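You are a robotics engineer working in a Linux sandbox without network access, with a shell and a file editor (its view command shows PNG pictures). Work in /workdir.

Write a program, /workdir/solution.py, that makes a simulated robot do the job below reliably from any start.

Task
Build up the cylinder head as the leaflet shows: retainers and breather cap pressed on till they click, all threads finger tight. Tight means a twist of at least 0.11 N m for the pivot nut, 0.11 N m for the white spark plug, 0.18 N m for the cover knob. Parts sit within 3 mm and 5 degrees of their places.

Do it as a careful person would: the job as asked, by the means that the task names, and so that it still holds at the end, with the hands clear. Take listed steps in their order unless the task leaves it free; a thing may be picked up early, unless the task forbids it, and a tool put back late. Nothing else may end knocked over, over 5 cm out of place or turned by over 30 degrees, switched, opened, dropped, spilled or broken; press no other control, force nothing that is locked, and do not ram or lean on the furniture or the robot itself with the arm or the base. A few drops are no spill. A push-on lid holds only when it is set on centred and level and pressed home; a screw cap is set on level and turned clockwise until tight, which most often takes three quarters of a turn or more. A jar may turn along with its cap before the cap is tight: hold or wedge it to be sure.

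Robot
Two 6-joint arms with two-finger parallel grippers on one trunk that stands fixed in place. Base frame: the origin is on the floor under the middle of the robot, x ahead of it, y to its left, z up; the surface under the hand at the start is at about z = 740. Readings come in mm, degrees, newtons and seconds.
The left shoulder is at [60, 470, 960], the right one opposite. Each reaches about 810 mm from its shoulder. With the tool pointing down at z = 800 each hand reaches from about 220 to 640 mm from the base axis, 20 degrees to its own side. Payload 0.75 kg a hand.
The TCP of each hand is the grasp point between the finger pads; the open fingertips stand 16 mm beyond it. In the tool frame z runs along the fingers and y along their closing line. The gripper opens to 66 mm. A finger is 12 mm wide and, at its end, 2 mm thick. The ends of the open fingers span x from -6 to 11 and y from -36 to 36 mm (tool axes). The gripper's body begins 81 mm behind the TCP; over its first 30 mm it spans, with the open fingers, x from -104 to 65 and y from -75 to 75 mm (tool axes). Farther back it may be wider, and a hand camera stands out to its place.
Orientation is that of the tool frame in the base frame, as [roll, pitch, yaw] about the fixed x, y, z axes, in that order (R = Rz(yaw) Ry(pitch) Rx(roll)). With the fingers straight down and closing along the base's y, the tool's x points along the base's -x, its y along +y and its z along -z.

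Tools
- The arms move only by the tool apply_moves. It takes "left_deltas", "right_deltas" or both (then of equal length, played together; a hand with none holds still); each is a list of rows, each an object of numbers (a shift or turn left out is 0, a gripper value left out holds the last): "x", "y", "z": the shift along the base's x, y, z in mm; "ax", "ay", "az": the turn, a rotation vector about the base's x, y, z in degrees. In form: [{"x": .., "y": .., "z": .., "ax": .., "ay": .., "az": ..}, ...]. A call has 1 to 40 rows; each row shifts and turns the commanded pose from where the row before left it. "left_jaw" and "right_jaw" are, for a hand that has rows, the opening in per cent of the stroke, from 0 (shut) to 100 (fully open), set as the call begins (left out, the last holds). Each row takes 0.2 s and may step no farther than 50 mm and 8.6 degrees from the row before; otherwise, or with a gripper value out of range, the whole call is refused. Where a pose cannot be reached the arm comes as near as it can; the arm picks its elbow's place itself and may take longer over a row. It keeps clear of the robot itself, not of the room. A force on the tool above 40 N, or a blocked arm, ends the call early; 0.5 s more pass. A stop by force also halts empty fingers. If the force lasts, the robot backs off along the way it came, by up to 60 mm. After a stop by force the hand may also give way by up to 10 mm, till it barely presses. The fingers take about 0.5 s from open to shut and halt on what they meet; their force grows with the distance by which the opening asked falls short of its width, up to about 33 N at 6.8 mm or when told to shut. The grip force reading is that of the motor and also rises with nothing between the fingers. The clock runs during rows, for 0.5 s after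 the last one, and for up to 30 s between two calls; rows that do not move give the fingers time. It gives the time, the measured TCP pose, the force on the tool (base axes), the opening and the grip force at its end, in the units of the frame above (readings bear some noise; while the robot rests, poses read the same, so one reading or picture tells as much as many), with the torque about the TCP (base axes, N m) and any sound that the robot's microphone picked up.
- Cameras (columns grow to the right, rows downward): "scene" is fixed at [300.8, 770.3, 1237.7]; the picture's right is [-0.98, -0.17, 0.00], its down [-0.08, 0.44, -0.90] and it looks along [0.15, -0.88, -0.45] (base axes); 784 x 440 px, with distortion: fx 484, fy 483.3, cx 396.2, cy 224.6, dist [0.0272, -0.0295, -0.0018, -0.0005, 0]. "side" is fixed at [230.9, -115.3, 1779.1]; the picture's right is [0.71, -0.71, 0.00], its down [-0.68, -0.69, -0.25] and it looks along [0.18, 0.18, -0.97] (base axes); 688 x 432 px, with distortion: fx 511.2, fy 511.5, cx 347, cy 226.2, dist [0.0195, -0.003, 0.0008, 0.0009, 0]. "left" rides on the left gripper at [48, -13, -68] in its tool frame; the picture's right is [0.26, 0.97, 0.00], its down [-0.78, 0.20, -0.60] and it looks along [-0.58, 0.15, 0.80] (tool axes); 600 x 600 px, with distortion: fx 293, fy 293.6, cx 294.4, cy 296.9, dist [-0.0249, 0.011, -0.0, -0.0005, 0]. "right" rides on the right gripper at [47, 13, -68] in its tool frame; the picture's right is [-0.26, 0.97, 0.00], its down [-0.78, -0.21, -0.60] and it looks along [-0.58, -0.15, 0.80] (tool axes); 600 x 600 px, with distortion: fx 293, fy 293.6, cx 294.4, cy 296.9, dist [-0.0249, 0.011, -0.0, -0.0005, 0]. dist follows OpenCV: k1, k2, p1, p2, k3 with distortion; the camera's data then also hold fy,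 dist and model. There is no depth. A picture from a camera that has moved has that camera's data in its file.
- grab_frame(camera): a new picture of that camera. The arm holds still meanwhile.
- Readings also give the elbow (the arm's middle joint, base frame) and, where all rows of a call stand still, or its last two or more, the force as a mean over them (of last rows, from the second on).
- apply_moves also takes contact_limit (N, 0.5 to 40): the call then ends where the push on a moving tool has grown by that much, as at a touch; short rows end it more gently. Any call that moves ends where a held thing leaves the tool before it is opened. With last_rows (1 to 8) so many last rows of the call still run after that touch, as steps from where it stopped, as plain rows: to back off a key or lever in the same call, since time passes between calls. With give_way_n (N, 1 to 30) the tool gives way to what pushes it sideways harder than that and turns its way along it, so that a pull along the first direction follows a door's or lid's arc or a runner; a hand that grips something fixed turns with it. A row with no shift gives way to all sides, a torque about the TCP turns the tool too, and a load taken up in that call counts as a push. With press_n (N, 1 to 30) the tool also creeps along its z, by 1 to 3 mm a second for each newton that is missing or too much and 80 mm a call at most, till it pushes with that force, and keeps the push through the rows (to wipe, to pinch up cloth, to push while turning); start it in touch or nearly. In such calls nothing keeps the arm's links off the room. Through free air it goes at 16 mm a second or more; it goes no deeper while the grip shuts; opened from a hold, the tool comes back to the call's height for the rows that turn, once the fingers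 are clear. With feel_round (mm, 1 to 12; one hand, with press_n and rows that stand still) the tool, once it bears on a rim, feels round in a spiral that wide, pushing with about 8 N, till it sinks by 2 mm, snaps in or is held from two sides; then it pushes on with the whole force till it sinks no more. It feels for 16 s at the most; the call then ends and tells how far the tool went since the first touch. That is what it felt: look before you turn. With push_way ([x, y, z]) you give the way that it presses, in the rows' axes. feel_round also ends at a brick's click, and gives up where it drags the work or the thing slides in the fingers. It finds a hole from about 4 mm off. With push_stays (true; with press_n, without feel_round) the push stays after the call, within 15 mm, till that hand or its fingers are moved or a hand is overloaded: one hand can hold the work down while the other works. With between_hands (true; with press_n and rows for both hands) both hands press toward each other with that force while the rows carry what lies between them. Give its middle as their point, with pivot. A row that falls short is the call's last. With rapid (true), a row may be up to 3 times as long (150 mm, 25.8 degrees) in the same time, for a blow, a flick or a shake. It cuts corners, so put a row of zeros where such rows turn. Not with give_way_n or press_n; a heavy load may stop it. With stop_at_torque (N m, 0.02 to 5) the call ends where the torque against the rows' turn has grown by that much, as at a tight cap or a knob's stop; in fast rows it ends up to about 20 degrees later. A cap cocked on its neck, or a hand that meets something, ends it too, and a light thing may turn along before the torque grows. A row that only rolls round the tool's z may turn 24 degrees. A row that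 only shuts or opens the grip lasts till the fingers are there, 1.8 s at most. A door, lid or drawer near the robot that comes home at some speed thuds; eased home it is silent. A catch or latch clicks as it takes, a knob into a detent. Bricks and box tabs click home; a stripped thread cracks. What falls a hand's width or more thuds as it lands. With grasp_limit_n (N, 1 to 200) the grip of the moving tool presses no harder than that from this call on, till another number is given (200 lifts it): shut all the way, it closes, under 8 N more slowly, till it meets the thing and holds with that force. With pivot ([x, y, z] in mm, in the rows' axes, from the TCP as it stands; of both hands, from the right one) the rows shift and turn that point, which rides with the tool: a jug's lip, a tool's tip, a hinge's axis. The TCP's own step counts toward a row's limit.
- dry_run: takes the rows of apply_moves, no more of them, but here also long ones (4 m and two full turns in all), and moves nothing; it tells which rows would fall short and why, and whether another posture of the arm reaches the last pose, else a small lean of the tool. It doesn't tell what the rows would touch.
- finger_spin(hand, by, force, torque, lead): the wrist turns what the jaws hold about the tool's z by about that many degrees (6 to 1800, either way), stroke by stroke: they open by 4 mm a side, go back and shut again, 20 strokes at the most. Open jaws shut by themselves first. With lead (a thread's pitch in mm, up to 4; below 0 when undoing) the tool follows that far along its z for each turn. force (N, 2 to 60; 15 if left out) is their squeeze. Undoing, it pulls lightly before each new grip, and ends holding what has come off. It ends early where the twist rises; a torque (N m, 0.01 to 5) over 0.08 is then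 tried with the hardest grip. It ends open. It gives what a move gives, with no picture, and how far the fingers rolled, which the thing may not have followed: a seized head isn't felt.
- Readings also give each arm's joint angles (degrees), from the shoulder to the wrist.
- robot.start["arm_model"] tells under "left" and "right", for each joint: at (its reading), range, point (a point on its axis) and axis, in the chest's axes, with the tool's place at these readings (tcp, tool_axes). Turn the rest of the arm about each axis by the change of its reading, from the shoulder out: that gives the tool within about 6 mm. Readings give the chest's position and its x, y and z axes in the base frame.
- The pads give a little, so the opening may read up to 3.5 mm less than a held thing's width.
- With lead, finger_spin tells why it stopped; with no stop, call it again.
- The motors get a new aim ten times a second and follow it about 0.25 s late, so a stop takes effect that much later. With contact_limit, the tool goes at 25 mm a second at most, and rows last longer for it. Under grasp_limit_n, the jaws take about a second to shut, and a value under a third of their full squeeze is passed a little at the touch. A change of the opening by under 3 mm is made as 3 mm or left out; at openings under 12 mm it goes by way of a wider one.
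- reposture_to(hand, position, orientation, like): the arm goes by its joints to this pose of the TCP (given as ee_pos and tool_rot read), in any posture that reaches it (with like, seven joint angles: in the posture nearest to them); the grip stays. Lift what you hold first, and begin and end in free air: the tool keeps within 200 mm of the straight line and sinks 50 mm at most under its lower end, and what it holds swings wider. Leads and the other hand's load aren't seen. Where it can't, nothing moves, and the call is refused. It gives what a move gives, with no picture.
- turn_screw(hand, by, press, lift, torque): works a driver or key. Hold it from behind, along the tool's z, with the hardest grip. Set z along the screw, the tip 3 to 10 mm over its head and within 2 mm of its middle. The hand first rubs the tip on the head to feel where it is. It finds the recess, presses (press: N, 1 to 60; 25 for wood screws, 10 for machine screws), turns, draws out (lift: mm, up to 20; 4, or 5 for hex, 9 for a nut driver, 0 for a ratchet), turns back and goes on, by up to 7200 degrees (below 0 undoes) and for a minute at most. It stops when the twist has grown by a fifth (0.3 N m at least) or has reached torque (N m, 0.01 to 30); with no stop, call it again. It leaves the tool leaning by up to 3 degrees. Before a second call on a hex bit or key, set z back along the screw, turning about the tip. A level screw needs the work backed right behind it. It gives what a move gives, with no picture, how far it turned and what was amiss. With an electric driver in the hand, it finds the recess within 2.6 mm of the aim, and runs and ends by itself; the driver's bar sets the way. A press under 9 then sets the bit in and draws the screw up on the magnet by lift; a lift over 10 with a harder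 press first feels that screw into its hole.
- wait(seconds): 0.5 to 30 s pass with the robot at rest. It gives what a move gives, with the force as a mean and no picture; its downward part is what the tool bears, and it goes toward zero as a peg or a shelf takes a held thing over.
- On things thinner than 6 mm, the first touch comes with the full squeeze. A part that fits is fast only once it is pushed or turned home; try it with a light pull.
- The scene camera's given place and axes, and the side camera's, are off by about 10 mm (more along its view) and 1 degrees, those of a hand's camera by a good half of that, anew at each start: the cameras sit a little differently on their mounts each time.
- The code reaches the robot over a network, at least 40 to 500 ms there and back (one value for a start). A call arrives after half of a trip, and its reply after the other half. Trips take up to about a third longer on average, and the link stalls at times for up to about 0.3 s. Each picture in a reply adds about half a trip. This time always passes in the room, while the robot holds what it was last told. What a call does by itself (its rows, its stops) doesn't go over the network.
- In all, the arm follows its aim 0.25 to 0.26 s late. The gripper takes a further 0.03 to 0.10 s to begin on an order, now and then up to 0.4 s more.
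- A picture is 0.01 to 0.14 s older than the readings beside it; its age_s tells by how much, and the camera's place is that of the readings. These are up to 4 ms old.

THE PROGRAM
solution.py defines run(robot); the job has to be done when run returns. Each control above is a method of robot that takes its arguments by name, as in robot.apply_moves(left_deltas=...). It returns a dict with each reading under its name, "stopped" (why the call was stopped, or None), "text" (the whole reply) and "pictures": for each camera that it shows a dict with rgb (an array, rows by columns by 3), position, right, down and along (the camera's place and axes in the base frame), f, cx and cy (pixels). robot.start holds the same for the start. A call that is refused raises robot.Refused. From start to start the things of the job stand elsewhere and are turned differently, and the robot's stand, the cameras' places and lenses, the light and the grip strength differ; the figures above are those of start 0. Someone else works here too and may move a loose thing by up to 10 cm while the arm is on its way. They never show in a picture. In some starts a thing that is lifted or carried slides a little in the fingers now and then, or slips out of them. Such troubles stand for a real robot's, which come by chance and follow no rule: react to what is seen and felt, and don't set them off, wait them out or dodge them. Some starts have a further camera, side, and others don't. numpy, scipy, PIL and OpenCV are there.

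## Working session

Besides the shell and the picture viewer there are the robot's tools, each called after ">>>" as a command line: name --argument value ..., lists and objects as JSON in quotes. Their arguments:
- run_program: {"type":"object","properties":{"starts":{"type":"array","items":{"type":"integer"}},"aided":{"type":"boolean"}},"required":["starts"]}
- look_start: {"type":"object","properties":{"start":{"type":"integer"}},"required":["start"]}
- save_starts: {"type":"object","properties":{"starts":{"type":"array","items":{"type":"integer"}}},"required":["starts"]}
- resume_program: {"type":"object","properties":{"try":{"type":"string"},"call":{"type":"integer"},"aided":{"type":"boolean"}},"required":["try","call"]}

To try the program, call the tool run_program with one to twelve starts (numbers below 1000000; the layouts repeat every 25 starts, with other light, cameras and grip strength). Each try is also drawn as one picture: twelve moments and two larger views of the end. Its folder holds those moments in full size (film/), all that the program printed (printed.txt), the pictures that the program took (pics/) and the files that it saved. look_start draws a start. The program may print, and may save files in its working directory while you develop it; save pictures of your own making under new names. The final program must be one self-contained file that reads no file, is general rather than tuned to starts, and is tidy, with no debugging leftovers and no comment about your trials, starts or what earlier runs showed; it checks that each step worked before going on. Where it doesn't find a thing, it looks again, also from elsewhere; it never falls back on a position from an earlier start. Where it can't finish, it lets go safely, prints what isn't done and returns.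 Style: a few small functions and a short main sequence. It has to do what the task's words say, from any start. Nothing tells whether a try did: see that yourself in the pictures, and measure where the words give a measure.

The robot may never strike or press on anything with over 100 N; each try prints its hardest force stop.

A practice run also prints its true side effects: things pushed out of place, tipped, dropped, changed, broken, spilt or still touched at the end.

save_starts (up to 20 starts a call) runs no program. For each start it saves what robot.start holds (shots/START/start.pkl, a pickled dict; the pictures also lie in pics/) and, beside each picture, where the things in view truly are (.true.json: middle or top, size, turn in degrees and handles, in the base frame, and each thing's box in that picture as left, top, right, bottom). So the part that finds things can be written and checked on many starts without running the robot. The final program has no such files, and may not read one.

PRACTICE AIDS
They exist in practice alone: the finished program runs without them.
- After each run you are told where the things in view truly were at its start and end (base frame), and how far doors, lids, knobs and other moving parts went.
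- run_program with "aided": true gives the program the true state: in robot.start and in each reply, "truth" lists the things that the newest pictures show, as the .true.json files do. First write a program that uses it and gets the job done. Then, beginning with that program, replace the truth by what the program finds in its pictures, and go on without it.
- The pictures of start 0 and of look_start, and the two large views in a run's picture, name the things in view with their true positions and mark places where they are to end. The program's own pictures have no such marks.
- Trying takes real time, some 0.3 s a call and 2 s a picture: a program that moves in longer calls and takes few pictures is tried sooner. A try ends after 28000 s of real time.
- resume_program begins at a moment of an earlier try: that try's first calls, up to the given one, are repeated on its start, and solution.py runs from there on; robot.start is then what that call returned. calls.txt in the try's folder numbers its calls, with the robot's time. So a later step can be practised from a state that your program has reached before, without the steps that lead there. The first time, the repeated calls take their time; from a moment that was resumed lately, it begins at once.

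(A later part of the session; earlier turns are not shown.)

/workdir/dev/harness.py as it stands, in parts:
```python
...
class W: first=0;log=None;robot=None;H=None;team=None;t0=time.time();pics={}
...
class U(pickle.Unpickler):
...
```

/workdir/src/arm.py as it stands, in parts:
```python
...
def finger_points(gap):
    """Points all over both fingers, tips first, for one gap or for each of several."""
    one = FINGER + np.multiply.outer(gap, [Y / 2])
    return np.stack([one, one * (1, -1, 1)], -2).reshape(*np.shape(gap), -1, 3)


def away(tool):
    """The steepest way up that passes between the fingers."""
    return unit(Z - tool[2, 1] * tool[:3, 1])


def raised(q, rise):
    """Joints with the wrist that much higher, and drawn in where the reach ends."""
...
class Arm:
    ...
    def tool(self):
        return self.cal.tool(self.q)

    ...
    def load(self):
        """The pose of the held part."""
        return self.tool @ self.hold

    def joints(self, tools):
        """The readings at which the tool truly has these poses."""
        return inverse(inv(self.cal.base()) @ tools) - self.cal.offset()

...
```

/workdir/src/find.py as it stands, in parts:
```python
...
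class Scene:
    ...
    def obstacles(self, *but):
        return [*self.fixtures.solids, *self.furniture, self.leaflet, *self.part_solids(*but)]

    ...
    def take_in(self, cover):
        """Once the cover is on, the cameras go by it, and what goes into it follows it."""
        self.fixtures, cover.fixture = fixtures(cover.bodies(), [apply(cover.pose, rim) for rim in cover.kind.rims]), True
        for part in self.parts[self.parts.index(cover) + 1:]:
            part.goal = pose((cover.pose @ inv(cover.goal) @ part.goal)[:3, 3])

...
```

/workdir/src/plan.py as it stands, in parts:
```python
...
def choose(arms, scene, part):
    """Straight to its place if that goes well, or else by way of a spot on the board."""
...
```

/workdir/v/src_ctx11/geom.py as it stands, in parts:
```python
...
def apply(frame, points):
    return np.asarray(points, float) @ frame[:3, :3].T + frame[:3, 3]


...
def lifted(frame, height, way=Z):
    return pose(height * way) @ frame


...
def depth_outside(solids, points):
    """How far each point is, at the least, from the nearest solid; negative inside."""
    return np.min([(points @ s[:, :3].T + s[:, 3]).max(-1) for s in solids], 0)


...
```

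```bash
cd /workdir; cat dev/harness.py dev/config.py dev/rec.py; cat tools/g3.py tools/st.py tools/lv.py tools/over.py tools/stub.py
```

```text
"""Dev wrapper: runs job.py with logging, state saving and resuming. Config in dev/config.py."""
import sys,pickle,time,os,traceback,io; sys.path[:0]=['/workdir/src','/workdir/dev']
import job
from job import *
from rec import Rec
np.set_printoptions(suppress=True,linewidth=250,precision=1)
NAMES={'valve spring':SPRING,'spring retainer':RETAINER,'push rod':ROD,'rocker arm':ROCKER,'pivot nut':NUT,'white spark plug':PLUG,'cork gasket':GASKET,'rocker cover':COVER,'cover knob':KNOB,'breather cap':CAP}
KINDS={k.name:k for k in NAMES.values()}
class W: first=0;log=None;robot=None;H=None;team=None;t0=time.time();pics={}
def ncalls(): return W.first+sum(e['name']!='note' for e in W.robot.log)
def simtime():
    for e in W.robot.log[::-1]:
        if e['name']!='note' and 'time_s' in e['reply']: return e['reply']['time_s']
    return 0
def say(*a):
    if W.log is None: W.log=open('log.txt','w')
    print(ncalls(),*a,file=W.log,flush=True)
def things(t): return t['things'] if isinstance(t,dict) else (t or [])
def truth():
    for e in W.robot.log[::-1]:
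        if e['name']=='grab_frame': return things(e['reply'].get('truth'))
    return things(W.robot.start.get('truth'))
def head():
    for t in truth():
        if 'head' in t['name'] and 'cyl' in t['name']: W.H=np.r_[t['centre'][:2],750];W.yaw=t['yaw']+90
def work(c): return turn(-getattr(W,'yaw',0)*Z)@(np.array(c)-W.H)
def told(kind,frame):
    if W.H is None or frame is None: return ''
    at=apply(frame,kind.middle);c=[t for t in truth() if NAMES.get(t['name']) is kind]
    if not c: return '|unseen'
    t=min(c,key=lambda t:norm(work(t['centre'])-at));return f"|true {work(t['centre'])} err {at-work(t['centre'])} yaw {(t['yaw']+270)%360-180:.0f} tilt {t['tilt']}"
def show(p): return 'None' if p is None else f"{p[:3,3]} tilt {angle(p[:3,2],Z):.1f} yaw {bearing(p[:,0]):.0f}"
def state(arm):
    r,s=arm.reply,arm.side
    return f"F {r[s+'_force']} T {r[s+'_wrist_torque']} gap {arm.gap} {(r['stopped'] or '')[:90]} {(r.get('heard') or '')[:40]}"
def lean_of(g): return round(np.degrees(np.arctan2(-g.tool[2,0],-g.tool[2,2])))
def short(part): return part.kind.name.split()[-1]
class P(pickle.Pickler):
    def persistent_id(s,o):
        if isinstance(o,Kind): return ('kind',o.name)
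        if o is W.robot: return ('robot',)
        if isinstance(o,Shape): return ('fix',)
        if isinstance(o,np.ndarray) and o.size>100000: return ('none',)
class U(pickle.Unpickler):
    def persistent_load(s,p): return KINDS[p[1]] if p[0]=='kind' else W.robot if p[0]=='robot' else fixtures() if p[0]=='fix' else None
def save(team):
    with open(f'state_{ncalls()}.pkl','wb') as f: P(f).dump((ncalls(),W.H,team))
class Late(BaseException): pass
def hook(tag,*a):
    if tag=='step' and time.time()-W.t0>W.limit: save(a[0]);raise Late
    try: head();hook_(tag,*a)
    except Exception: say('hook error',tag,traceback.format_exc())
def hook_(tag,*a):
    if tag=='look':
        arm,p,part=a
        W.robot.note(pose=p.pose,seat=arm.cal.seat(),tool=arm.tool,gap=arm.gap,share=p.share,hold=arm.hold if arm.held else None,held=arm.held and arm.held.kind.name,side=arm.side,
                     parts=[(q.kind.name,q.pose) for q in arm.scene.parts if q.pose is not None and q is not arm.held],call=ncalls(),q=arm.q)
        if p.share is None or p.share<.66: say('  weak look',arm.side,p.share)
    elif tag=='step':
        team,part=a;save(team);W.robot.save();say(f'== {short(part)}#{team.scene.parts.index(part)} placed={part.placed} t={simtime():.0f} real={time.time()-W.t0:.0f} cpu={time.process_time():.0f}')
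    elif tag in('survey','search'):
        say(tag)
        for q in a[0].scene.parts if tag=='survey' else a[1:]:
            if not q.perched: say('   ',short(q),show(q.pose),f"{getattr(q,'score',0):.2f}")
    elif tag=='plan':
        part,plan=a;say(' plan',short(part),plan.arm.side,f'cost {plan.cost:.0f} lean {lean_of(plan.grasp)} w {plan.grasp.width} gap {plan.grasp.gap} final {plan.ends.final} tilt {angle((plan.start@plan.grasp.tool)[:3,2],-Z):.0f}')
    elif tag in('confirm','aside'): part=a[0];say(' '+tag,show(part.pose),f"{getattr(part,'score',0):.2f}",told(part.kind,part.pose))
    elif tag=='near': part,share,miss=a;say('  near',f'{share:.2f} miss {miss}',told(part.kind,part.pose))
    elif tag=='gauge':
        arm,share,slid=a;d=inv(arm.grasp)@arm.hold
        W.robot.note(hold=arm.hold,call=ncalls())
        say('  gauge',f'{share:.2f}','SLID' if slid else '',show(arm.load),f'dhold {d[:3,3]} {turn_vector(d)} gap {arm.gap}',told(arm.held.kind,arm.load))
    elif tag=='inspect': part,share=a;say(' inspect',f'{share:.2f}',part.placed,show(part.pose),told(part.kind,part.pose))
    elif tag=='setback': say('!! SETBACK',short(a[1]),str(a[2])[:110],state(a[0].active))
    elif tag=='stroke': arm,part,tools=a;say(' stroke',arm.side,15*(len(tools)-1),f'lean {angle(tools[0][:3,2],-Z):.0f}',arm.joints(part.pose@tools[0]),arm.joints(part.pose@tools[-1]))
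    elif tag=='tight': say(' tight',show(a[2]),f'{a[3]:.2f}',a[1].done,told(a[1].kind,a[2]))
    else: say('  '+tag,*[f'{apply(x.tool,PAD)} roll {x.q[5]:.1f} '+state(x) if isinstance(x,Arm) else told(x.kind,x.pose) if isinstance(x,Part) else round(x,2) if isinstance(x,float) else x for x in a])
HOOK[0]=hook
def run(robot):
    C=dict(globals());exec(open('/workdir/dev/config.py').read(),C)
    W.robot=robot=Rec(robot);W.limit=60*C.get('LIMIT',70)
    try:
        if C.get('RESUME'):
            W.first,W.H,team=U(open('/workdir/runs/%s/state_%d.pkl'%C['RESUME'],'rb')).load();robot.note(first=W.first)
            r=robot.wait(seconds=.5)
            for a in team.arms: a.read(r)
        else:
            head();team=Team(robot);team.set_out();survey(team)
        W.team=team
        if 'script' in C: return C['script'](team)
        parts=team.scene.parts
        for n,p in enumerate(parts):
            if C.get('ONLY') and n not in C['ONLY']: p.done=True
        if not C.get('RESUME'):
            with suppress(Setback): make_room(team,[p for p in parts if not p.done])
        build(team)
        save(team);team.active.park()
        left=[short(p) for p in parts if not p.done];say(f'END t={simtime():.0f} real={time.time()-W.t0:.0f} not done:',left);print('not done',left)
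    except Late: say('LATE');print('late')
    except Exception: say(traceback.format_exc());print(traceback.format_exc()[-600:])
    finally: robot.save()
S=int(os.getcwd().split('start')[-1].split('_')[0])
import pickle,time
class Rec:
    """Wraps the robot and logs every call."""
    def __init__(s,robot): s._r=robot;s.start=robot.start;s.Refused=robot.Refused;s.log=[];s.truth=robot.start.get('truth')
    def __getattr__(s,name):
        f=getattr(s._r,name)
        def call(**k):
            t=time.time();r=f(**k)
            s.log.append(dict(name=name,args=k,real=time.time()-t,reply={a:b for a,b in r.items() if a!='pictures'}));return r
        return call
    def note(s,**k): s.log.append(dict(name='note',**k))
    def save(s): pickle.dump(s.log,open('log.pkl','wb'))
"""g3.py run...: replay the in-hand tracking offline and compare with the truth"""
import sys; sys.path[:0]=['/workdir/tools']
from over import *
SC=[0]
HOOK[0]=lambda tag,*a: SC.__setitem__(0,a[0]) if tag=='scale' else None
def chains(run):
    E=entries(run);cur=[];L=pickle.load(open(f'/workdir/runs/{run}/log.pkl','rb'));n=0;pri={}
    for e in L:
        if e['name']!='note': n+=1
        elif 'pose' in e and 'call' in e: pri[e['call']]=e['hold']
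    for n,e in sorted(E.items()):
        if e.get('held'): cur.append((n,e,pri[n]))
        elif cur: yield cur;cur=[]
    if cur: yield cur
class A: pass
for run in sys.argv[1:]:
    W.H=None;cnt=Counter()
    for e in entries(run).values():
        for t in things(e['truth']):
            if 'cyl' in t['name'] and W.H is None: W.H=np.r_[t['centre'][:2],750];W.yaw=t['yaw']+90
    for ch in chains(run):
        k=KINDS[ch[0][1]['held']];cnt[k]+=1
        if cnt[k]>3: continue
        a=A();a.grasp=a.hold=ch[0][2];a.share=.75;a.held=A();a.held.kind=k;o=[];old=[];tl=[];sc=[];sh=[]
        for i,(n,e,_) in enumerate(ch[:8]):
            p=picture(e);S=Scene(TUB);p.blind=moved(p.fingers+S.fixtures.solids+[s for nm,f in e['parts'] for s in moved(KINDS[nm].shape.solids,f)],inv(p.pose));a.tool=e['tool'];a.look=lambda part:p
            share=gauge(a,i==0)
            for t in things(e['truth']):
                if 'cyl' in t['name']: W.H=np.r_[t['centre'][:2],750];W.yaw=t['yaw']+90
            c=[t for t in things(e['truth']) if NAMES.get(t['name']) is k];at=apply(a.tool@a.hold,k.middle)
            if c:
                t=min(c,key=lambda t:norm(work(t['centre'])-at));o.append(at-work(t['centre']));old.append(apply(a.tool@e['hold'],k.middle)-work(t['centre']));tl.append((angle((a.tool@a.hold)[:3,2],Z),t['tilt']));sc.append(SC[0]);sh.append(share)
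        if o: print(run[-2:],ch[0][0],k.name.split()[-1][:6].ljust(6),len(o),'new',np.mean(o[1:] or o,0),'last',o[-1],'old',np.mean(old[1:] or old,0),f'scale {100*np.mean(sc):.0f}% share {min(sh):.2f} tilt',np.round(tl[-1]))
"""st.py prefix: per start and part: sim seconds / steps / catches / setbacks"""
import sys,re,glob
for d in sorted(glob.glob(f'/workdir/runs/{sys.argv[1]}*'),key=lambda d:int(d.split('start')[-1])):
    R={};cur=None;t0=0;end=''
    for l in open(d+'/log.txt'):
        m=re.match(r'(\d+) (== (\w+)#(\d+).*|END) t=(\d+)',l)
        if m:
            if cur: cur[0]+=int(m[5])-t0
            t0=int(m[5])
            if m[3]: cur=R.setdefault(m[3][:3]+m[4],[0,0,0,0,m[1]]);cur[1]+=1
            else: end=l.strip()[:60]
        elif cur: cur[2]+=' caught ' in l;cur[3]+='SETBACK' in l
    print(d.split('start')[-1],' '.join(f"{k}@{v[4]}:{v[0]}"+(f"c{v[2]}" if v[2] else '')+(f"!{v[3]}" if v[3] else '') for k,v in R.items()),end)
"""lv.py run [from to]: compact log; runs of gauge/near lines are folded"""
import sys,re
a,b=(int(sys.argv[2]),int(sys.argv[3])) if len(sys.argv)>3 else (25,10**9)
buf=[]
def flush():
    if buf:
        l=buf[-1];e=re.search(r'err (\[.*?\])',l);t=re.search(r'tilt (\d+)$',l);p=re.search(r'(miss )?\[.*?\]',l)
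        print(f"{buf[0].split()[0]}-{l.split()[0]} {l.split()[1]} x{len(buf)}{' SLID'*sum('SLID' in x for x in buf)} {l.split()[2]} {p.group(0)} err {e.group(1) if e else ''} tt {t.group(1) if t else ''}");buf.clear()
for l in open(f'/workdir/runs/{sys.argv[1]}/log.txt'):
    l=l.rstrip();w=l.split()
    if not w or not w[0].isdigit(): print(l[:200]);continue
    if not a<=int(w[0])<=b: continue
    if w[1] in('gauge','near'):
        if buf and buf[-1].split()[1]!=w[1]: flush()
        buf.append(l)
    else: flush();print(re.sub(r'\s+',' ',l)[:170])
flush()
"""over.py run crop scale cols calls...: pictures with the model drawn (crop round the pads; suffix n = no overlay) -> v/a.png"""
import sys; sys.path[:0]=['/workdir/tools','/workdir/dev']
from replay import load,glob,json,pickle
from harness import *
FIX=fixtures()
def draw(p,shape,frame,im,sc,col=(0,0,255)):
    _,uv,_,_=p.outline(shape,frame)
    for u,v in uv: cv2.circle(im,(int((u+.5)*sc),int((v+.5)*sc)),0,col,-1)
def entries(run):
    run=run if '/' in run else '/workdir/runs/'+run
    L=pickle.load(open(f'{run}/log.pkl','rb'));fs=[f for f in sorted(glob.glob(run+'/pics/*.png'),key=lambda f:int(f.split('/')[-1].split('_')[0])) if '/000_' not in f]
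    first=L[0].get('first',0) if L[0]['name']=='note' else 0
    out={};n=first;k=0;G=sum(e['name']=='grab_frame' for e in L);fs=fs[len(fs)-G:]
    for e in L:
        if e['name']!='note': n+=1
        if e['name']=='grab_frame': cur=out[n]=dict(f=fs[k],truth=e['reply'].get('truth'));k+=1
        elif e['name']=='note' and e.get('call') in out: out[e['call']].update(e)
    return out
def picture(e):
    p=load(e['f']);p.pose=e['pose'];hand=[faces(f) for f in fingers(e['gap'],2.2,.5)];p.blind=moved(hand,inv(e['seat']));p.fingers=moved(hand,e['tool']);return p
if __name__=='__main__':
    run,crop,sc,cols=sys.argv[1:5];crop,sc,cols=int(crop),float(sc),int(cols);EE={};ims=[]
    for a in sys.argv[5:]:
        if ':' in a: run,a=a.split(':')
        E=EE[run]=EE.get(run) or entries(run);e=E[int(a.rstrip('n'))];p=picture(e)
        im=cv2.resize((255*(p.rgb[:,:,::-1]/255.)**.65).astype(np.uint8),None,fx=sc,fy=sc,interpolation=cv2.INTER_CUBIC)
        if a[-1]!='n':
            draw(p,FIX,inv(e['pose']),im,sc,(0,255,0))
            for name,f in e['parts']: draw(p,KINDS[name].shape,inv(e['pose'])@f,im,sc,(255,255,0))
            if e['held']: draw(p,KINDS[e['held']].shape,inv(e['seat'])@e['hold'],im,sc)
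        c=p.pixels(apply(inv(e['seat']),(apply(e['hold'],KINDS[e['held']].middle)+PAD)/2 if e['held'] else PAD+20*Z));u,v=np.clip(c-crop/2,0,600-crop)
        im=im[int(v*sc):int(v*sc)+int(crop*sc),int(u*sc):int(u*sc)+int(crop*sc)][::-1,::-1].copy();cv2.putText(im,a,(4,14),0,.5,(0,255,255));ims.append(im)
    ims+=[ims[0]*0]*(-len(ims)%cols);cv2.imwrite('/workdir/v/a.png',np.vstack([np.hstack(ims[k:k+cols]) for k in range(0,len(ims),cols)]))
"""stub.py S [fail rate]: run the dev harness on a kinematic stand-in with faked sight, to catch slips in the code"""
import sys,os; sys.path[:0]=['/workdir/tools','/workdir/dev']
import p1,harness,job,find,arm as armmod,kin,plan
from harness import *
S=int(sys.argv[1]);RATE=float(sys.argv[2]) if len(sys.argv)>2 else 0;L=S%25;rng=np.random.default_rng(S)
os.makedirs(f'/tmp/stub/x_start{S}',exist_ok=True);os.chdir(f'/tmp/stub/x_start{S}')
ARMS,SCENE,H=p1.team_for(L);START=pickle.load(open(f'/workdir/shots/{L}/start.pkl','rb'))
bad=lambda k=1: rng.random()<RATE*k
class Fake:
    class Refused(Exception): pass
    def __init__(s):
        s.start=START;s.t=0;s.sh={a.side:a.shoulder for a in ARMS};s.gap={a.side:66. for a in ARMS};s.cmd={};s.q={};s.width=0
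        for h in s.sh:
            r,p,y=START[h+'_tool_rot'];s.cmd[h]=pose(START[h+'_ee_pos']-s.sh[h],turn(y*Z)@turn(p*Y)@turn(r*X));s.q[h]=inverse(s.cmd[h])
    def reply(s,stop=None,heard=None):
        r=dict(stopped=stop,heard=heard,time_s=s.t,text='')
        for h,q in s.q.items():
            T=forward(q);r[h+'_ee_pos']=T[:3,3]+s.sh[h];r[h+'_tool_rot']=Rotation.from_matrix(T[:3,:3]).as_euler('xyz',degrees=True)
            r[h+'_joint angles']=list(np.insert(q*((-1,1,1,-1,1,-1) if h=='left' else 1),2,0));r[h+'_finger_gap']=s.gap[h];r[h+'_gripper_force']=0;r[h+'_force']=r[h+'_wrist_torque']=[0,0,0]
        return r
    def settle(s,h):
        q=inverse(s.cmd[h]);q=q-sag(q);d=q-s.q[h];s.q[h]=np.clip(s.q[h]+np.sign(d)*np.maximum(np.abs(d)-SLACK,0),*LIMITS.T)
    def reposture_to(s,hand,position,orientation,like):
        s.cmd[hand]=pose(position-s.sh[hand],Rotation.from_euler('xyz',orientation,degrees=True).as_matrix());s.settle(hand);s.t+=1.5;return s.reply()
    def wait(s,seconds): return s.reply()
    def apply_moves(s,**k):
        h='left' if 'left_deltas' in k else 'right';rows=k[h+'_deltas'];assert 1<=len(rows)<=40;m=3 if k.get('rapid') else 1;stop=heard=None
        for r in rows:
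            v=np.array([r.get(c,0) for c in('x','y','z','ax','ay','az')])
            if norm(v[:3])>50*m or norm(v[3:])>8.6*m: print('REFUSED',v);raise s.Refused('row too long')
        fr=sys._getframe();names=[]
        while fr: names.append(fr.f_code.co_name);loc=fr;s.__dict__.setdefault('F',{})[fr.f_code.co_name]=fr.f_locals;fr=fr.f_back
        if h+'_jaw' in k:
            g=k[h+'_jaw']*.66;a=next(a for a in W.team.arms if a.side==h) if W.team else None
            s.gap[h]=g if g>0 else (0 if bad() else s.F['take']['grasp'].width-1) if 'take' in names else s.gap[h] if a and a.held else 8 if 'draw_board' in names else 0
        if 'stop_at_torque' in k and 'tighten' in names and (s.F['tighten']['part'].pose-s.F['tighten']['part'].goal)[2,3]<.1: rows=rows[:5];stop='the torque grew by the amount asked'
        if 'press' in names and s.F['press'].get('force',0)>=17 and 'rise' not in names and 'relax' not in names and not bad(3): heard='snap'
        if 'bites' in names and 'before' in s.F['bites'] and not bad(4): rows=[]
        if bad(.1): rows=rows[:len(rows)//2];stop='the force on the tool passed its limit'
        for r in rows:
            v=np.array([r.get(c,0) for c in('x','y','z','ax','ay','az')]);s.cmd[h]=pose(s.cmd[h][:3,3]+v[:3],turn(v[3:])@s.cmd[h][:3,:3]);s.settle(h)
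        s.t+=.2*len(rows)+.7;return s.reply(stop,heard)
    def grab_frame(s,camera):
        d=dict(START['pictures'][camera])
        if camera in s.q:
            T=pose(s.sh[camera])@forward(s.q[camera])@next(a.mount for a in ARMS if a.side==camera);d.update(position=T[:3,3],right=T[:3,0],down=T[:3,1],along=T[:3,2])
        s.t+=.5;return dict(pictures={camera:d},stopped=None)
def patch(name,f):
    for m in(job,find,armmod,plan,harness):
        if hasattr(m,name): setattr(m,name,f)
patch('find_board',lambda p:pose(H))
patch('refit',lambda kind,frame,*a,**k:(frame,.2 if bad(.3) else .85))
patch('track',lambda kind,frame,*a,**k:(lifted(frame,6),.6,True) if bad(.4) else (frame,.85,False))
Calibration.learn=lambda *a,**k:.9
def place_leaflet(s,p):
    if not s.leaflet_found: s.stand,s.leaflet_found=SCENE.stand,True
def locate(s,parts,*a,**k):
    for p in parts:
        n=s.parts.index(p);f=SCENE.parts[n].pose if p.pose is None else p.pose
        if p.pose is None and p.last_seen is not None and p.kind is ROD: f=resting(ROD,np.array([[-130.,100]]),LYING[None])[0][0]
        p.lose()
        if not bad() and f is not None: p.pose=settled(p.kind,f) if f is not SCENE.parts[n].pose else f
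Scene.place_leaflet,Scene.locate,Scene.shows=place_leaflet,locate,lambda *a:not bad()
W.H=H;harness.run(Fake());print(open('log.txt').read().splitlines()[-1])
```

```bash
cd /workdir; cp -r src v/src_ctx12; python3 tools/st.py 026; ls runs/026_start80 | head -20; du -sh runs v; df -h . | tail -1
```

```text
75 spr0@60:58 spr1@92:83c1!1 ret2@157:52c2 ret3@203:134!11 229 END t=465 real=901 not done: ['retainer', 'rod', 'rod', 
76 spr0@57:46 spr1@79:30 ret2@108:248!4 ret3@199:254!11 247 END t=694 real=1130 not done: ['retainer', 'rod', 'rod',
77 spr0@24:48 spr1@47:25 ret2@70:40c1 ret3@108:35 rod4@144:27 rod5@169:39 arm6@199:31 arm7@220:44c2 nut8@265:225!2 nut9@385:241c2!2 plu10@517:211c9!1 gas11@664:132!4 cov12@768:76c6 kno13@863:232!2 cap14@964:77 1027 END t=1521 real=3360 not done: []
80 spr0@24:1083c80!11 1173 END t=1122 real=2846 not done: ['spring', 'spring', 're
84 spr0@24:55 spr1@53:44 ret2@83:41 ret3@119:51c1 rod4@164:204c10!2 rod5@364:495c9!11 650 END t=935 real=1824 not done: ['rod', 'arm', 'arm', 'nut
86 spr0@24:60 spr1@49:43 ret2@76:53 ret3@111:45 rod4@141:59c1 rod5@181:43 arm6@209:44 arm7@232:53 nut8@261:196 nut9@336:182 plu10@407:199!3 gas11@494:73!1 cov12@541:51 kno13@572:206 cap14@652:60 682 END t=1417 real=2679 not done: []
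88 spr0@24:57 spr1@50:34 ret2@81:156c14!1 ret3@266:66c4 rod4@340:47c2 rod5@395:30 arm6@416:48c2 arm7@465:37c2 nut8@502:166 nut9@585:293!11 747 END t=979 real=1955 not done: ['nut', 'plug', 'gasket', 
98 spr0@24:54 spr1@46:62!1 ret2@93:65c4 ret3@156:90c8 rod4@251:59c3 rod5@312:128c1!4 arm6@397:40c1 arm7@430:536c18!6 nut8@879:146 nut9@943:202 plu10@1046:229c7 gas11@1203:201!11 1360 END t=1860 real=4040 not done: ['gasket', 'cover', 'kno
calls.txt
film
film.png
log.pkl
log.txt
pics
printed.txt
solution.py
state_1043.pkl
state_1057.pkl
state_1161.pkl
state_1172.pkl
state_135.pkl
state_149.pkl
state_24.pkl
state_273.pkl
state_284.pkl
state_294.pkl
state_304.pkl
state_421.pkl
3.9G	runs
6.2M	v
/dev/vda        252G  5.5G   76G   7% /
```

```bash
cd /workdir; time (OMP_NUM_THREADS=1 python3 tools/g3.py 026_start75 026_start76 026_start77 026_start80 > /tmp/g3a.txt & OMP_NUM_THREADS=1 python3 tools/g3.py 026_start84 026_start86 026_start88 026_start98 > /tmp/g3b.txt; wait); cat /tmp/g3a.txt /tmp/g3b.txt | sort -k3,3 -s | cut -c1-150
```

```text
77 208 arm    5 new [-0.1 -0.   0.3] last [-0.4 -0.2  0.2] old [-0.1 -0.   0.3] scale 0% share 0.78 tilt [3. 3.]
77 231 arm    8 new [ 1.1 -0.5  0.5] last [ 1.  -0.7  1. ] old [ 1.5 -0.6  0.9] scale 0% share 0.85 tilt [1. 3.]
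86 220 arm    5 new [ 0.6  0.2 -0.3] last [ 1.4 -0.3 -1.2] old [ 0.6  0.2 -0.3] scale 0% share 0.75 tilt [3. 2.]
86 245 arm    7 new [ 0.8  0.  -0.2] last [ 1.5 -0.4  0.3] old [ 0.8  0.  -0.2] scale 0% share 0.72 tilt [3. 2.]
88 429 arm    8 new [-0.1 -0.1  0.9] last [-0.2 -0.5  1.2] old [-1.2 -0.3  2.1] scale 0% share 0.78 tilt [1. 2.]
88 474 arm    8 new [-0.6 -0.4  0.3] last [-0.8 -0.6  0.4] old [-1.1 -0.5  0.8] scale 0% share 0.77 tilt [1. 1.]
98 406 arm    8 new [-0.6 -0.2  0.8] last [-0.5 -0.4  1.2] old [-0.5 -0.3  1.3] scale 0% share 0.71 tilt [3. 3.]
98 452 arm    4 new [0.5 0.  2.5] last [1.2 0.4 3.7] old [0.5 0.  2.5] scale 0% share 0.81 tilt [ 49. 132.]
98 474 arm    4 new [ 5.1 -0.9  2. ] last [ 4.7 -0.9  1.8] old [ 5.1 -0.9  2. ] scale 0% share 0.80 tilt [136. 136.]
77 975 cap    4 new [13.3 -0.8  0.7] last [13.3 -0.9  0.4] old [13.3 -0.8  0.7] scale 0% share 0.83 tilt [90. 91.]
77 996 cap    8 new [-0.1 -1.2 -0.6] last [ 0.7 -1.3 -1.1] old [-0.1 -1.2 -0.6] scale 0% share 0.88 tilt [3. 4.]
86 667 cap    6 new [1.1 0.3 0.8] last [1.3 0.1 1. ] old [1.1 0.3 0.8] scale 0% share 0.88 tilt [0. 2.]
77 777 cover  8 new [-2.1 -0.5  0.2] last [-2.3 -0.7  0.1] old [-2.1 -0.5  0.2] scale 0% share 0.90 tilt [5. 5.]
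86 552 cover  8 new [-0.8  1.   0.1] last [-0.6  1.  -0.4] old [-0.8  1.   0.1] scale 0% share 0.85 tilt [1. 1.]
77 720 gasket 7 new [-1.7 -1.6  0.2] last [-1.4 -2.2  1.4] old [-1.7 -1.6  0.2] scale 0% share 0.66 tilt [1. 0.]
77 754 gasket 6 new [-2.5 -0.7  1.3] last [-2.3 -1.1  1. ] old [-2.5 -0.7  1.3] scale 0% share 0.64 tilt [0. 0.]
86 520 gasket 8 new [-0.3  2.2 -1.2] last [-0.4  1.9 -1. ] old [-0.3  2.2 -1.2] scale 0% share 0.71 tilt [1. 5.]
98 1218 gasket 6 new [-1.3 -2.  -1.1] last [-2.1 -2.5 -1.6] old [-1.3 -2.  -1.1] scale 0% share 0.73 tilt [1. 2.]
77 891 knob   8 new [-3.3  0.5  1.1] last [-3.   0.9  0.7] old [-3.3  0.5  1.1] scale 0% share 0.84 tilt [2. 0.]
86 585 knob   8 new [ 1.1 -0.5  2.6] last [0.1 0.  2.7] old [ 1.1 -0.5  2.6] scale 0% share 0.76 tilt [1. 2.]
77 283 nut    5 new [-0.  -0.5 -0.1] last [ 0.2 -0.5 -0.6] old [-0.  -0.5 -0.1] scale 0% share 0.85 tilt [1. 0.]
77 398 nut    8 new [-0.4 -0.2 -0.3] last [-0.6 -0.  -0.2] old [-0.1 -0.5 -0.5] scale 0% share 0.82 tilt [5. 0.]
86 275 nut    5 new [ 1.2 -0.3 -0.5] last [ 0.8 -0.  -1.2] old [ 1.2 -0.3 -0.5] scale 0% share 0.87 tilt [0. 0.]
86 352 nut    4 new [ 0.5  0.3 -1.1] last [ 0.5  0.4 -1.3] old [ 0.5  0.3 -1.1] scale 0% share 0.89 tilt [1. 0.]
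88 513 nut    4 new [ 0.  -0.1 -0. ] last [ 0.2 -0.5  0.1] old [ 0.  -0.1 -0. ] scale 0% share 0.79 tilt [0. 3.]
98 888 nut    4 new [ 0.9 -0.1  0.2] last [ 1.  -0.2 -0.1] old [ 0.9 -0.1  0.2] scale 0% share 0.87 tilt [2. 0.]
98 952 nut    7 new [ 0.2 -0.   0.1] last [ 0.2  0.1 -0.1] old [ 0.2 -0.   0.1] scale 0% share 0.79 tilt [0. 0.]
77 530 plug   8 new [-0.7 -0.2  4.6] last [-0.3  0.2  4.5] old [-0.6 -0.3  3.9] scale 0% share 0.75 tilt [ 1. 11.]
77 622 plug   5 new [-1.8  1.2  1.6] last [-1.4  1.3  1.6] old [-1.8  1.2  1.6] scale 0% share 0.67 tilt [1. 0.]
86 452 plug   5 new [-1.7  2.9  1.7] last [-1.7  2.5  1.6] old [-1.7  2.9  1.7] scale 0% share 0.62 tilt [0. 0.]
98 1058 plug   8 new [ 0.   2.9 -0.7] last [-0.9  2.7 -0.9] old [-0.   3.1 -0.6] scale 0% share 0.52 tilt [1. 2.]
75 166 retain 8 new [-1.   0.6  0.5] last [-1.2  0.7  0.6] old [-1.1  0.6  0.7] scale 0% share 0.84 tilt [1. 2.]
76 177 retain 6 new [-0.1  0.3 -0.7] last [-0.3  0.2 -0.1] old [-0.1  0.3 -0.7] scale 0% share 0.82 tilt [1. 2.]
77 79 retain 8 new [-0.4  0.3  0.5] last [-0.1  0.5  0.5] old [-0.5  0.4  1. ] scale 0% share 0.71 tilt [1. 4.]
77 119 retain 5 new [-0.4  0.4  0.4] last [-0.3  0.3  0.2] old [-0.4  0.4  0.4] scale 0% share 0.80 tilt [2. 4.]
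84 92 retain 6 new [-0.5  0.4 -0.2] last [-0.5  0.3 -0.1] old [-0.5  0.4 -0.2] scale 0% share 0.82 tilt [1. 1.]
84 129 retain 8 new [-0.6 -0.3  0.2] last [-0.7 -0.6  0.3] old [-0.7 -0.3  0.2] scale 0% share 0.85 tilt [1. 3.]
86 87 retain 6 new [-0.   0.1 -0.6] last [ 0.   0.1 -0.3] old [-0.   0.1 -0.6] scale 0% share 0.80 tilt [2. 2.]
86 120 retain 5 new [-0.2  0.3 -0.4] last [-0.2  0.4 -0.7] old [-0.2  0.3 -0.4] scale 0% share 0.78 tilt [2. 4.]
88 92 retain 8 new [-0.2 -0.1 -0.2] last [-0.2 -0.5  0.2] old [-0.4 -0.2  0.2] scale 0% share 0.76 tilt [1. 3.]
88 197 retain 8 new [-0.5  0.2  0.8] last [-0.6  0.5  0.5] old [-0.8  0.1  1.3] scale 0% share 0.78 tilt [1. 1.]
88 282 retain 8 new [-0.5 -0.2 -0.4] last [-0.  -0.4 -0.5] old [-0.7 -0.2 -0.2] scale 0% share 0.78 tilt [5. 2.]
98 102 retain 8 new [-0.5  0.  -0.1] last [-0.8  0.2  0.1] old [-0.8 -0.   0.4] scale 0% share 0.66 tilt [1. 1.]
98 165 retain 8 new [-0.9 -0.2  0.3] last [-1.3 -0.5 -0.2] old [-1.  -0.2  0.4] scale 0% share 0.80 tilt [0. 0.]
77 153 rod    7 new [ 0.8  0.1 -0.1] last [ 1.   0.5 -0.6] old [ 0.8  0.1 -0.1] scale 0% share 0.85 tilt [2. 1.]
77 185 rod    6 new [-0.2  0.3 -0.4] last [-0.2 -0.1 -0.7] old [-0.2  0.3 -0.4] scale 0% share 0.90 tilt [1. 1.]
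84 178 rod    8 new [ 0.9 -0.2 -0.8] last [ 1.3 -0.6 -0.7] old [ 0.9 -0.2 -0.8] scale 0% share 0.87 tilt [1. 3.]
84 304 rod    8 new [0.3 4.5 5. ] last [0.1 4.2 5.1] old [0.3 4.6 4.8] scale 0% share 0.85 tilt [  1. 179.]
84 375 rod    4 new [-1.5  1.1 -2.2] last [-1.8  1.2 -2.2] old [-1.5  1.1 -2.2] scale 0% share 0.64 tilt [38. 35.]
86 151 rod    8 new [ 3.4 -0.6  0.2] last [ 3.1 -0.6  0.8] old [ 3.4 -0.6  0.2] scale 0% share 0.75 tilt [5. 1.]
86 191 rod    8 new [ 1.1 -0.3 -0.6] last [ 0.6 -0.2 -0.8] old [ 1.1 -0.3 -0.6] scale 0% share 0.85 tilt [2. 1.]
88 351 rod    8 new [ 1.5  0.3 -0.8] last [ 1.5 -0.  -0.5] old [ 1.5  0.3 -0.8] scale 0% share 0.90 tilt [1. 2.]
88 404 rod    5 new [ 1.  -0.1 -0.7] last [ 0.1  0.7 -1.2] old [ 1.  -0.1 -0.7] scale 0% share 0.69 tilt [4. 1.]
98 264 rod    8 new [0.6 0.  0.2] last [0.9 0.1 0.4] old [0.6 0.  0.2] scale 0% share 0.68 tilt [2. 2.]
98 321 rod    8 new [-0.1  1.  -1.9] last [-0.1  1.1 -5. ] old [-0.1  1.  -1.9] scale 0% share 0.66 tilt [2. 2.]
98 377 rod    8 new [ 0.3  0.7 -0.3] last [ 0.4  0.  -0.1] old [ 0.3  0.7 -0.3] scale 0% share 0.91 tilt [  1. 179.]
75 70 spring 8 new [-1.5  0.8  1.3] last [-1.1  0.7  1.4] old [-1.5  0.8  1.3] scale 0% share 0.89 tilt [3. 8.]
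75 101 spring 8 new [-1.   0.6  1. ] last [-3.3  1.8  2.4] old [-1.8  0.9  2.1] scale 0% share 0.85 tilt [0. 7.]
75 135 spring 8 new [-0.   0.5  0.1] last [-0.3  0.7  0.3] old [-0.   0.5  0.1] scale 0% share 0.90 tilt [1. 5.]
76 67 spring 5 new [-0.1  0.8 -0.5] last [-0.3  0.4 -0.1] old [-0.1  0.8 -0.5] scale 0% share 0.73 tilt [4. 7.]
76 88 spring 8 new [ 0.3  0.3 -0.4] last [ 0.3  0.6 -0.2] old [ 0.3  0.3 -0.4] scale 0% share 0.94 tilt [3. 7.]
77 35 spring 5 new [0.4 0.7 0.6] last [0.4 0.8 0.9] old [0.4 0.7 0.6] scale 0% share 0.72 tilt [2. 7.]
77 56 spring 6 new [ 0.  -0.1  0.3] last [-1.4 -0.2  1.3] old [ 0.  -0.1  0.3] scale 0% share 0.71 tilt [9. 3.]
80 33 spring 8 new [-2.5  1.3  5.1] last [-1.8  1.6  5. ] old [-2.5  1.4  5.1] scale 0% share 0.76 tilt [ 1. 10.]
80 160 spring 8 new [ 1.3 -2.1  5.2] last [ 1.2 -2.3  5. ] old [ 1.3 -2.1  5.2] scale 0% share 0.97 tilt [ 1. 10.]
80 293 spring 4 new [-0.9 -1.6  5.5] last [-1.  -1.7  5.7] old [-0.9 -1.6  5.5] scale 0% share 0.99 tilt [1. 6.]
84 37 spring 7 new [ 0.3  0.6 -1.2] last [ 0.1  0.6 -1.5] old [ 0.3  0.6 -1.2] scale 0% share 0.92 tilt [2. 7.]
84 69 spring 6 new [ 0.1  0.1 -0.3] last [-0.2  0.4 -0.4] old [ 0.1  0.1 -0.3] scale 0% share 0.80 tilt [9. 1.]
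86 35 spring 6 new [ 0.7  0.1 -0.5] last [ 1.   0.  -0.5] old [ 0.7  0.1 -0.5] scale 0% share 0.94 tilt [2. 4.]
86 62 spring 6 new [-0.   0.1 -1.3] last [-0.   0.1 -1. ] old [-0.   0.1 -1.3] scale 0% share 0.95 tilt [3. 6.]
88 38 spring 5 new [-0.8  0.2  0.3] last [-1.   0.3 -0.3] old [-0.8  0.2  0.3] scale 0% share 0.88 tilt [1. 2.]
88 59 spring 8 new [-0.4  0.3  0.5] last [-0.6  0.4  0.4] old [-0.4  0.3  0.5] scale 0% share 0.97 tilt [1. 6.]
98 34 spring 5 new [-1.   0.6  0.7] last [-1.2  0.3  1.9] old [-1.   0.6  0.7] scale 0% share 0.85 tilt [4. 7.]
98 55 spring 4 new [-0.2  0.3  0.8] last [-0.4  0.7  1.2] old [-0.2  0.3  0.8] scale 0% share 0.90 tilt [7. 7.]
98 75 spring 8 new [-0.5  0.3  0.5] last [-0.8  0.1  0.9] old [-0.5  0.3  0.5] scale 0% share 0.75 tilt [1. 7.]
real	2m0.899s
user	3m8.755s
sys	0m2.232s
```

```bash
cd /workdir; python3 tools/lv.py 026_start75 0 240 | cut -c1-160 | awk 'NR<=200' | grep -v "^[0-9-]* gauge" | head -120
```

```text
24 survey
24 spring [-127.6 52.2 21.1] tilt 180.0 yaw 106 0.48
24 spring [-157.6 -69.5 21. ] tilt 180.0 yaw -93 0.42
24 retainer [ 19.9 166.8 -0. ] tilt 0.0 yaw 77 0.43
24 retainer [117. 161.8 0.2] tilt 3.2 yaw 145 0.42
24 arm [-14.3 112.6 -0.1] tilt 0.0 yaw -166 0.56
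24 arm [ 27.6 201.9 -0. ] tilt 0.0 yaw 180 0.55
24 nut [-72.4 326.1 -0. ] tilt 0.0 yaw 75 0.42
24 nut [-169.6 242.6 -0. ] tilt 0.0 yaw 34 0.28
24 plug [ 105. -124.7 11.7] tilt 100.7 yaw 74 0.08
24 gasket [ -75. -165.4 8.2] tilt 0.0 yaw 180 0.43
24 cover [ -91.4 -324. 0.6] tilt 0.9 yaw 19 0.46
24 knob [ 75.8 -231.1 1.9] tilt 79.5 yaw -15 0.28
24 cap [ 110.4 -229.2 8.3] tilt 88.1 yaw 150 0.42
24 room [4, 4, 4, 200, 11, 4, 3, 4, 24, 3, 3, 3, 4] left [-27.8 28.8 0. ]
36 draw [ 8.2 28.3 140.5] roll -85.7 F [20.6, -25.5, -4.0] T [0.34, 0.17, 0.08] gap 7.4 [-10.5 8.4 0.3]
37 draw [ -9.8 43.6 140.4] roll -90.9 F [18.9, -24.8, -3.5] T [0.35, 0.2, 0.11] gap 7.4 [-28.6 23.7 0.1]
41 drawn [-28.1 22.4 -0.1] 1.92
60 survey
60 spring [-127.2 51.7 21. ] tilt 180.0 yaw 81 0.51
60 spring [-157.1 -70.8 0. ] tilt 0.0 yaw 38 0.43
60 retainer [ 20.5 166.4 6.7] tilt 180.0 yaw -20 0.49
60 retainer [117.5 161.3 7.2] tilt 175.9 yaw -87 0.24
60 arm [ 28.3 201.3 -0. ] tilt 0.0 yaw 179 0.61
60 arm [-13.4 112.3 -0. ] tilt 0.0 yaw -167 0.52
60 nut [-71.6 326.1 0.1] tilt 0.0 yaw -109 0.44
60 nut [-169.2 242.7 0. ] tilt 0.0 yaw 153 0.20
60 plug [ 235.6 -426.9 3.1] tilt 91.6 yaw 86 0.05
60 gasket [ -74.6 -165.8 8.1] tilt 0.0 yaw 0 0.35
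60 cover [ -90.5 -324.8 0.9] tilt 1.0 yaw 20 0.37
60 knob [ 76.7 -231.3 3.9] tilt 81.4 yaw -14 0.29
60 cap [ 111.5 -229.1 9. ] tilt 90.0 yaw -31 0.43
60 == spring#0 placed=False t=138 real=318 cpu=63
60 plan spring left cost 7 lean 9 w 19 gap 31.0 final True tilt 9
63 confirm [-126.9 51.2 0. ] tilt 0.0 yaw -120 0.58 |true [-126.5 51.7 11. ] err [-0.4 -0.5 -0.5] yaw 135 tilt 0
65-67 near x2 1.00 miss [-0.7  0.3 -0.3] err [-0.8 -0.  -0.5] tt 0
92 inspect 1.00 True [-3.8 21.1 96.3] tilt 0.2 yaw -15 |true [ -3.9 20.2 107. ] err [ 0.1 0.9 -0.2] yaw 176 tilt 0
92 == spring#1 placed=False t=196 real=439 cpu=68
92 plan spring left cost 8 lean 18 w 19 gap 31.0 final True tilt 18
94 confirm [-156.2 -70.5 0. ] tilt 0.0 yaw 81 0.59 |true [-157.8 -68.8 11. ] err [ 1.7 -1.7 -0.5] yaw -23 tilt 0
96-98 near x2 1.00 miss [ 1.4 -0.7  0.3] err [ 2.  -2.  -0.5] tt 0
107 caught [ -3.7 -21.8 138.2] roll -23.4 F [0.6, -2.0, 3.5] T [0.11, 0.04, -0.06] gap 17.9 [ -2.3 -21.3 125.3]
113 !! SETBACK spring a pose is out of reach F [9.9, -11.2, -8.1] T [-0.44, -0.36, -0.12] gap 17.9
115 == spring#1 placed=False t=224 real=494 cpu=72
126 aside [-81.3 147. 7.5] tilt 7.5 yaw -29 0.59 |true [-77.5 145.3 12. ] err [-5. 2.3 5.9] yaw -10 tilt 6
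126 == spring#1 placed=False t=238 real=522 cpu=73
126 plan spring left cost 9 lean 18 w 19 gap 31.0 final True tilt 13
128 confirm [-81.5 146.5 0. ] tilt 0.0 yaw 152 0.58 |true [-79.4 146.4 11. ] err [-2. 0.1 -0.5] yaw -10 tilt 0
130-132 near x2 1.00 miss [-1.3  0.1 -1.1] err [-1.8  0.2 -0.5] tt 0
157 inspect 0.88 True [ -3.9 -19.4 95.2] tilt 0.3 yaw -30 |true [ -4. -19.8 107. ] err [ 0.1 0.3 -1.3] yaw 126 tilt 0
157 == retainer#2 placed=False t=279 real=596 cpu=80
157 plan retainer left cost 6 lean 9 w 20 gap 32.4 final True tilt 9
159 confirm [ 20.8 166.7 6.7] tilt 180.0 yaw -2 0.50 |true [ 22.6 164. 4. ] err [-1.9 2.6 -0.6] yaw -162 tilt 0
161-163 near x2 0.90 miss [ 1.3 -0.3  0.3] err [-2.3  2.5 -0.6] tt 0
172 caught [ -5.4 20.3 133.3] roll -36.6 F [-6.5, 6.9, 7.2] T [0.2, 0.2, -0.11] gap 19.9 [ -4.3 20.1 127.7]
180 caught [ -3.5 18.1 134.7] roll -37.1 F [-1.0, 2.9, 7.7] T [0.12, 0.21, -0.08] gap 19.9 [ -2.6 17.8 129.6]
194 inspect 0.90 True [ -4.1 19.9 118.8] tilt 0.6 yaw -15 |true [ -4. 19.2 123. ] err [-0.1 0.6 -0.8] yaw -157 tilt 0
194 == retainer#2 placed=True t=320 real=672 cpu=86
200 press [ -1.9 19.7 132.4] roll -55.6 F [-0.8, 5.9, 10.4] T [-0.11, -0.15, -0.06] gap 12.9 12
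201 press [ -1.9 19.9 131.6] roll -55.6 F [-0.5, 5.7, 14.0] T [-0.05, -0.17, -0.01] gap 12.5 snap 17
203 == retainer#3 placed=False t=331 real=690 cpu=87
203 plan retainer left cost 48 lean 0 w 20 gap 28.85665602102193 final False tilt 14
205 confirm [117.9 161.5 7.3] tilt 175.5 yaw 36 0.52 |true [119.4 158. 4. ] err [-1.3 3.7 0. ] yaw -175 tilt 0
205 plan retainer left cost 35 lean 0 w 20 gap 32.233589913397495 final False tilt 5
207 confirm [117.4 161.3 0.9] tilt 9.5 yaw -176 0.44 |true [119.4 158. 4. ] err [-1.4 3.4 0.2] yaw -175 tilt 0
207 plan retainer left cost 14 lean 18 w 20 gap 27.306020702971352 final True tilt 9
209 confirm [118.2 161.3 7.3] tilt 174.4 yaw -158 0.49 |true [119.4 158. 4. ] err [-1.5 3.2 -0. ] yaw -175 tilt 0
209 plan retainer left cost 19 lean 18 w 20 gap 27.306020702971352 final True tilt 12
210 !! SETBACK retainer there is no free way F [-5.0, 2.5, -4.8] T [-0.09, -0.06, 0.08] gap 65.5
211 == retainer#3 placed=False t=372 real=748 cpu=106
211 plan retainer left cost 20 lean 18 w 20 gap 27.306020702971352 final True tilt 12
211 !! SETBACK retainer there is no free way F [-3.1, 1.1, 0.4] T [-0.04, 0.09, 0.04] gap 65.5
213 == retainer#3 placed=False t=380 real=761 cpu=112
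213 plan retainer left cost 22 lean 18 w 20 gap 27.306020702971352 final True tilt 12
213 !! SETBACK retainer there is no free way F [-16.0, 10.0, -1.5] T [-0.07, -0.07, 0.03] gap 65.5
215 == retainer#3 placed=False t=389 real=774 cpu=118
215 plan retainer left cost 27 lean 18 w 20 gap 27.306020702971352 final True tilt 12
215 !! SETBACK retainer there is no free way F [11.1, -6.8, 1.0] T [0.1, 0.04, -0.01] gap 65.5
216 == retainer#3 placed=False t=396 real=787 cpu=125
216 plan retainer left cost 29 lean 18 w 20 gap 27.306020702971352 final True tilt 12
216 !! SETBACK retainer there is no free way F [-12.6, 8.6, -1.1] T [0.02, -0.07, -0.02] gap 65.5
217 == retainer#3 placed=False t=404 real=804 cpu=132
217 plan retainer left cost 23 lean 18 w 20 gap 27.306020702971352 final True tilt 12
217 !! SETBACK retainer there is no free way F [-14.0, 9.4, -1.6] T [-0.02, -0.1, 0.07] gap 65.5
219 == retainer#3 placed=False t=413 real=819 cpu=139
219 plan retainer left cost 31 lean 18 w 20 gap 27.306020702971352 final True tilt 12
219 !! SETBACK retainer there is no free way F [-11.1, 6.7, -0.9] T [-0.07, -0.05, 0.06] gap 65.5
221 == retainer#3 placed=False t=422 real=837 cpu=146
221 plan retainer left cost 24 lean 18 w 20 gap 27.306020702971352 final True tilt 12
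221 !! SETBACK retainer there is no free way F [10.7, -5.6, -1.0] T [0.04, 0.1, -0.07] gap 65.5
223 == retainer#3 placed=False t=432 real=851 cpu=153
223 plan retainer left cost 28 lean 18 w 20 gap 27.306020702971352 final True tilt 12
223 !! SETBACK retainer there is no free way F [5.8, -3.4, 0.8] T [0.03, 0.06, -0.06] gap 65.5
224 == retainer#3 placed=False t=440 real=867 cpu=161
224 plan retainer left cost 30 lean 18 w 20 gap 27.306020702971352 final True tilt 12
224 !! SETBACK retainer there is no free way F [-10.1, 7.0, 0.4] T [-0.11, -0.05, 0.03] gap 65.5
226 == retainer#3 placed=False t=450 real=882 cpu=168
226 plan retainer left cost 29 lean 18 w 20 gap 27.306020702971352 final True tilt 12
226 !! SETBACK retainer there is no free way F [-1.4, 1.7, -1.1] T [0.02, -0.03, 0.02] gap 65.5
229 END t=465 real=901 not done: ['retainer', 'rod', 'rod', 'arm', 'arm', 'nut', 'nut', 'plug', 'gasket', 'cover', 'knob', 'cap']
```

```bash
cd /workdir; cat > tools/ld.py <<'EOF'
"""load(run,call) -> team, offline"""
import sys; sys.path[:0]=['/workdir/tools','/workdir/dev']
from over import *
def state_at(run,call):
    first,H,team=U(open(f'/workdir/runs/{run}/state_{call}.pkl','rb')).load();W.H=H
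    if team.scene.parts[12].fixture: team.scene.take_in(team.scene.parts[12])
    return team
EOF
cat > /tmp/t.py <<'EOF'
import sys; sys.path[:0]=['/workdir/tools']
from ld import *
for run,call in (('026_start75',211),('026_start76',int(sys.argv[1]))):
    team=state_at(run,call);part=team.scene.parts[3]
    plan=choose(team.arms,team.scene,part);arm=plan.arm;tool=plan.start@plan.grasp.tool;hover=lifted(tool,HOVER,away(tool))
    goal=arm.joints(hover);solids=team.scene.obstacles()
    for jaw in (66,plan.grasp.gap):
        pts=np.vstack([BODY,finger_points(round(arm.gap)),finger_points(round(jaw))])
        def room(q):
            d=[depth_outside([s],apply(arm.cal.tool(q),pts)).min() for s in solids];return round(min(d),1),int(np.argmin(d))
        print(arm.gap,jaw,arm.q,goal,room(arm.q),room(goal),[room(raised(goal,h)) for h in (40,80,130)],[room(raised(arm.q,h)) for h in (40,80,130)],len(solids))
EOF
ls runs/026_start76/state*; python3 /tmp/t.py 219 2>&1 | tail
```

```text
runs/026_start76/state_108.pkl
runs/026_start76/state_117.pkl
runs/026_start76/state_124.pkl
runs/026_start76/state_132.pkl
runs/026_start76/state_139.pkl
runs/026_start76/state_151.pkl
runs/026_start76/state_158.pkl
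runs/026_start76/state_162.pkl
runs/026_start76/state_168.pkl
runs/026_start76/state_191.pkl
runs/026_start76/state_199.pkl
runs/026_start76/state_208.pkl
runs/026_start76/state_215.pkl
runs/026_start76/state_220.pkl
runs/026_start76/state_223.pkl
runs/026_start76/state_230.pkl
runs/026_start76/state_233.pkl
runs/026_start76/state_239.pkl
runs/026_start76/state_241.pkl
runs/026_start76/state_242.pkl
runs/026_start76/state_243.pkl
runs/026_start76/state_244.pkl
runs/026_start76/state_245.pkl
runs/026_start76/state_246.pkl
runs/026_start76/state_57.pkl
runs/026_start76/state_79.pkl
65.5 66 [-32.   59.1  30.6  10.4  84.2 -52. ] [-32.5  54.7  48.4  13.2  68.2 -59.1] (np.float64(27.1), 25) (np.float64(-2.1), 25) [(np.float64(9.4), 25), (np.float64(41.6), 25), (np.float64(91.6), 25)] [(np.float64(48.8), 25), (np.float64(88.7), 25), (np.float64(121.8), 11)] 69
65.5 27.306020702971352 [-32.   59.1  30.6  10.4  84.2 -52. ] [-32.5  54.7  48.4  13.2  68.2 -59.1] (np.float64(27.1), 25) (np.float64(-2.1), 25) [(np.float64(9.4), 25), (np.float64(41.6), 25), (np.float64(91.6), 25)] [(np.float64(48.8), 25), (np.float64(87.3), 24), (np.float64(121.8), 11)] 69
Traceback (most recent call last):
  File "/tmp/t.py", line 4, in <module>
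    team=state_at(run,call);part=team.scene.parts[3]
  File "/workdir/tools/ld.py", line 5, in state_at
    first,H,team=U(open(f'/workdir/runs/{run}/state_{call}.pkl','rb')).load();W.H=H
                   ~~~~^^^^^^^^^^^^^^^^^^^^^^^^^^^^^^^^^^^^^^^^^^^^^^
FileNotFoundError: [Errno 2] No such file or directory: '/workdir/runs/026_start76/state_219.pkl'
```

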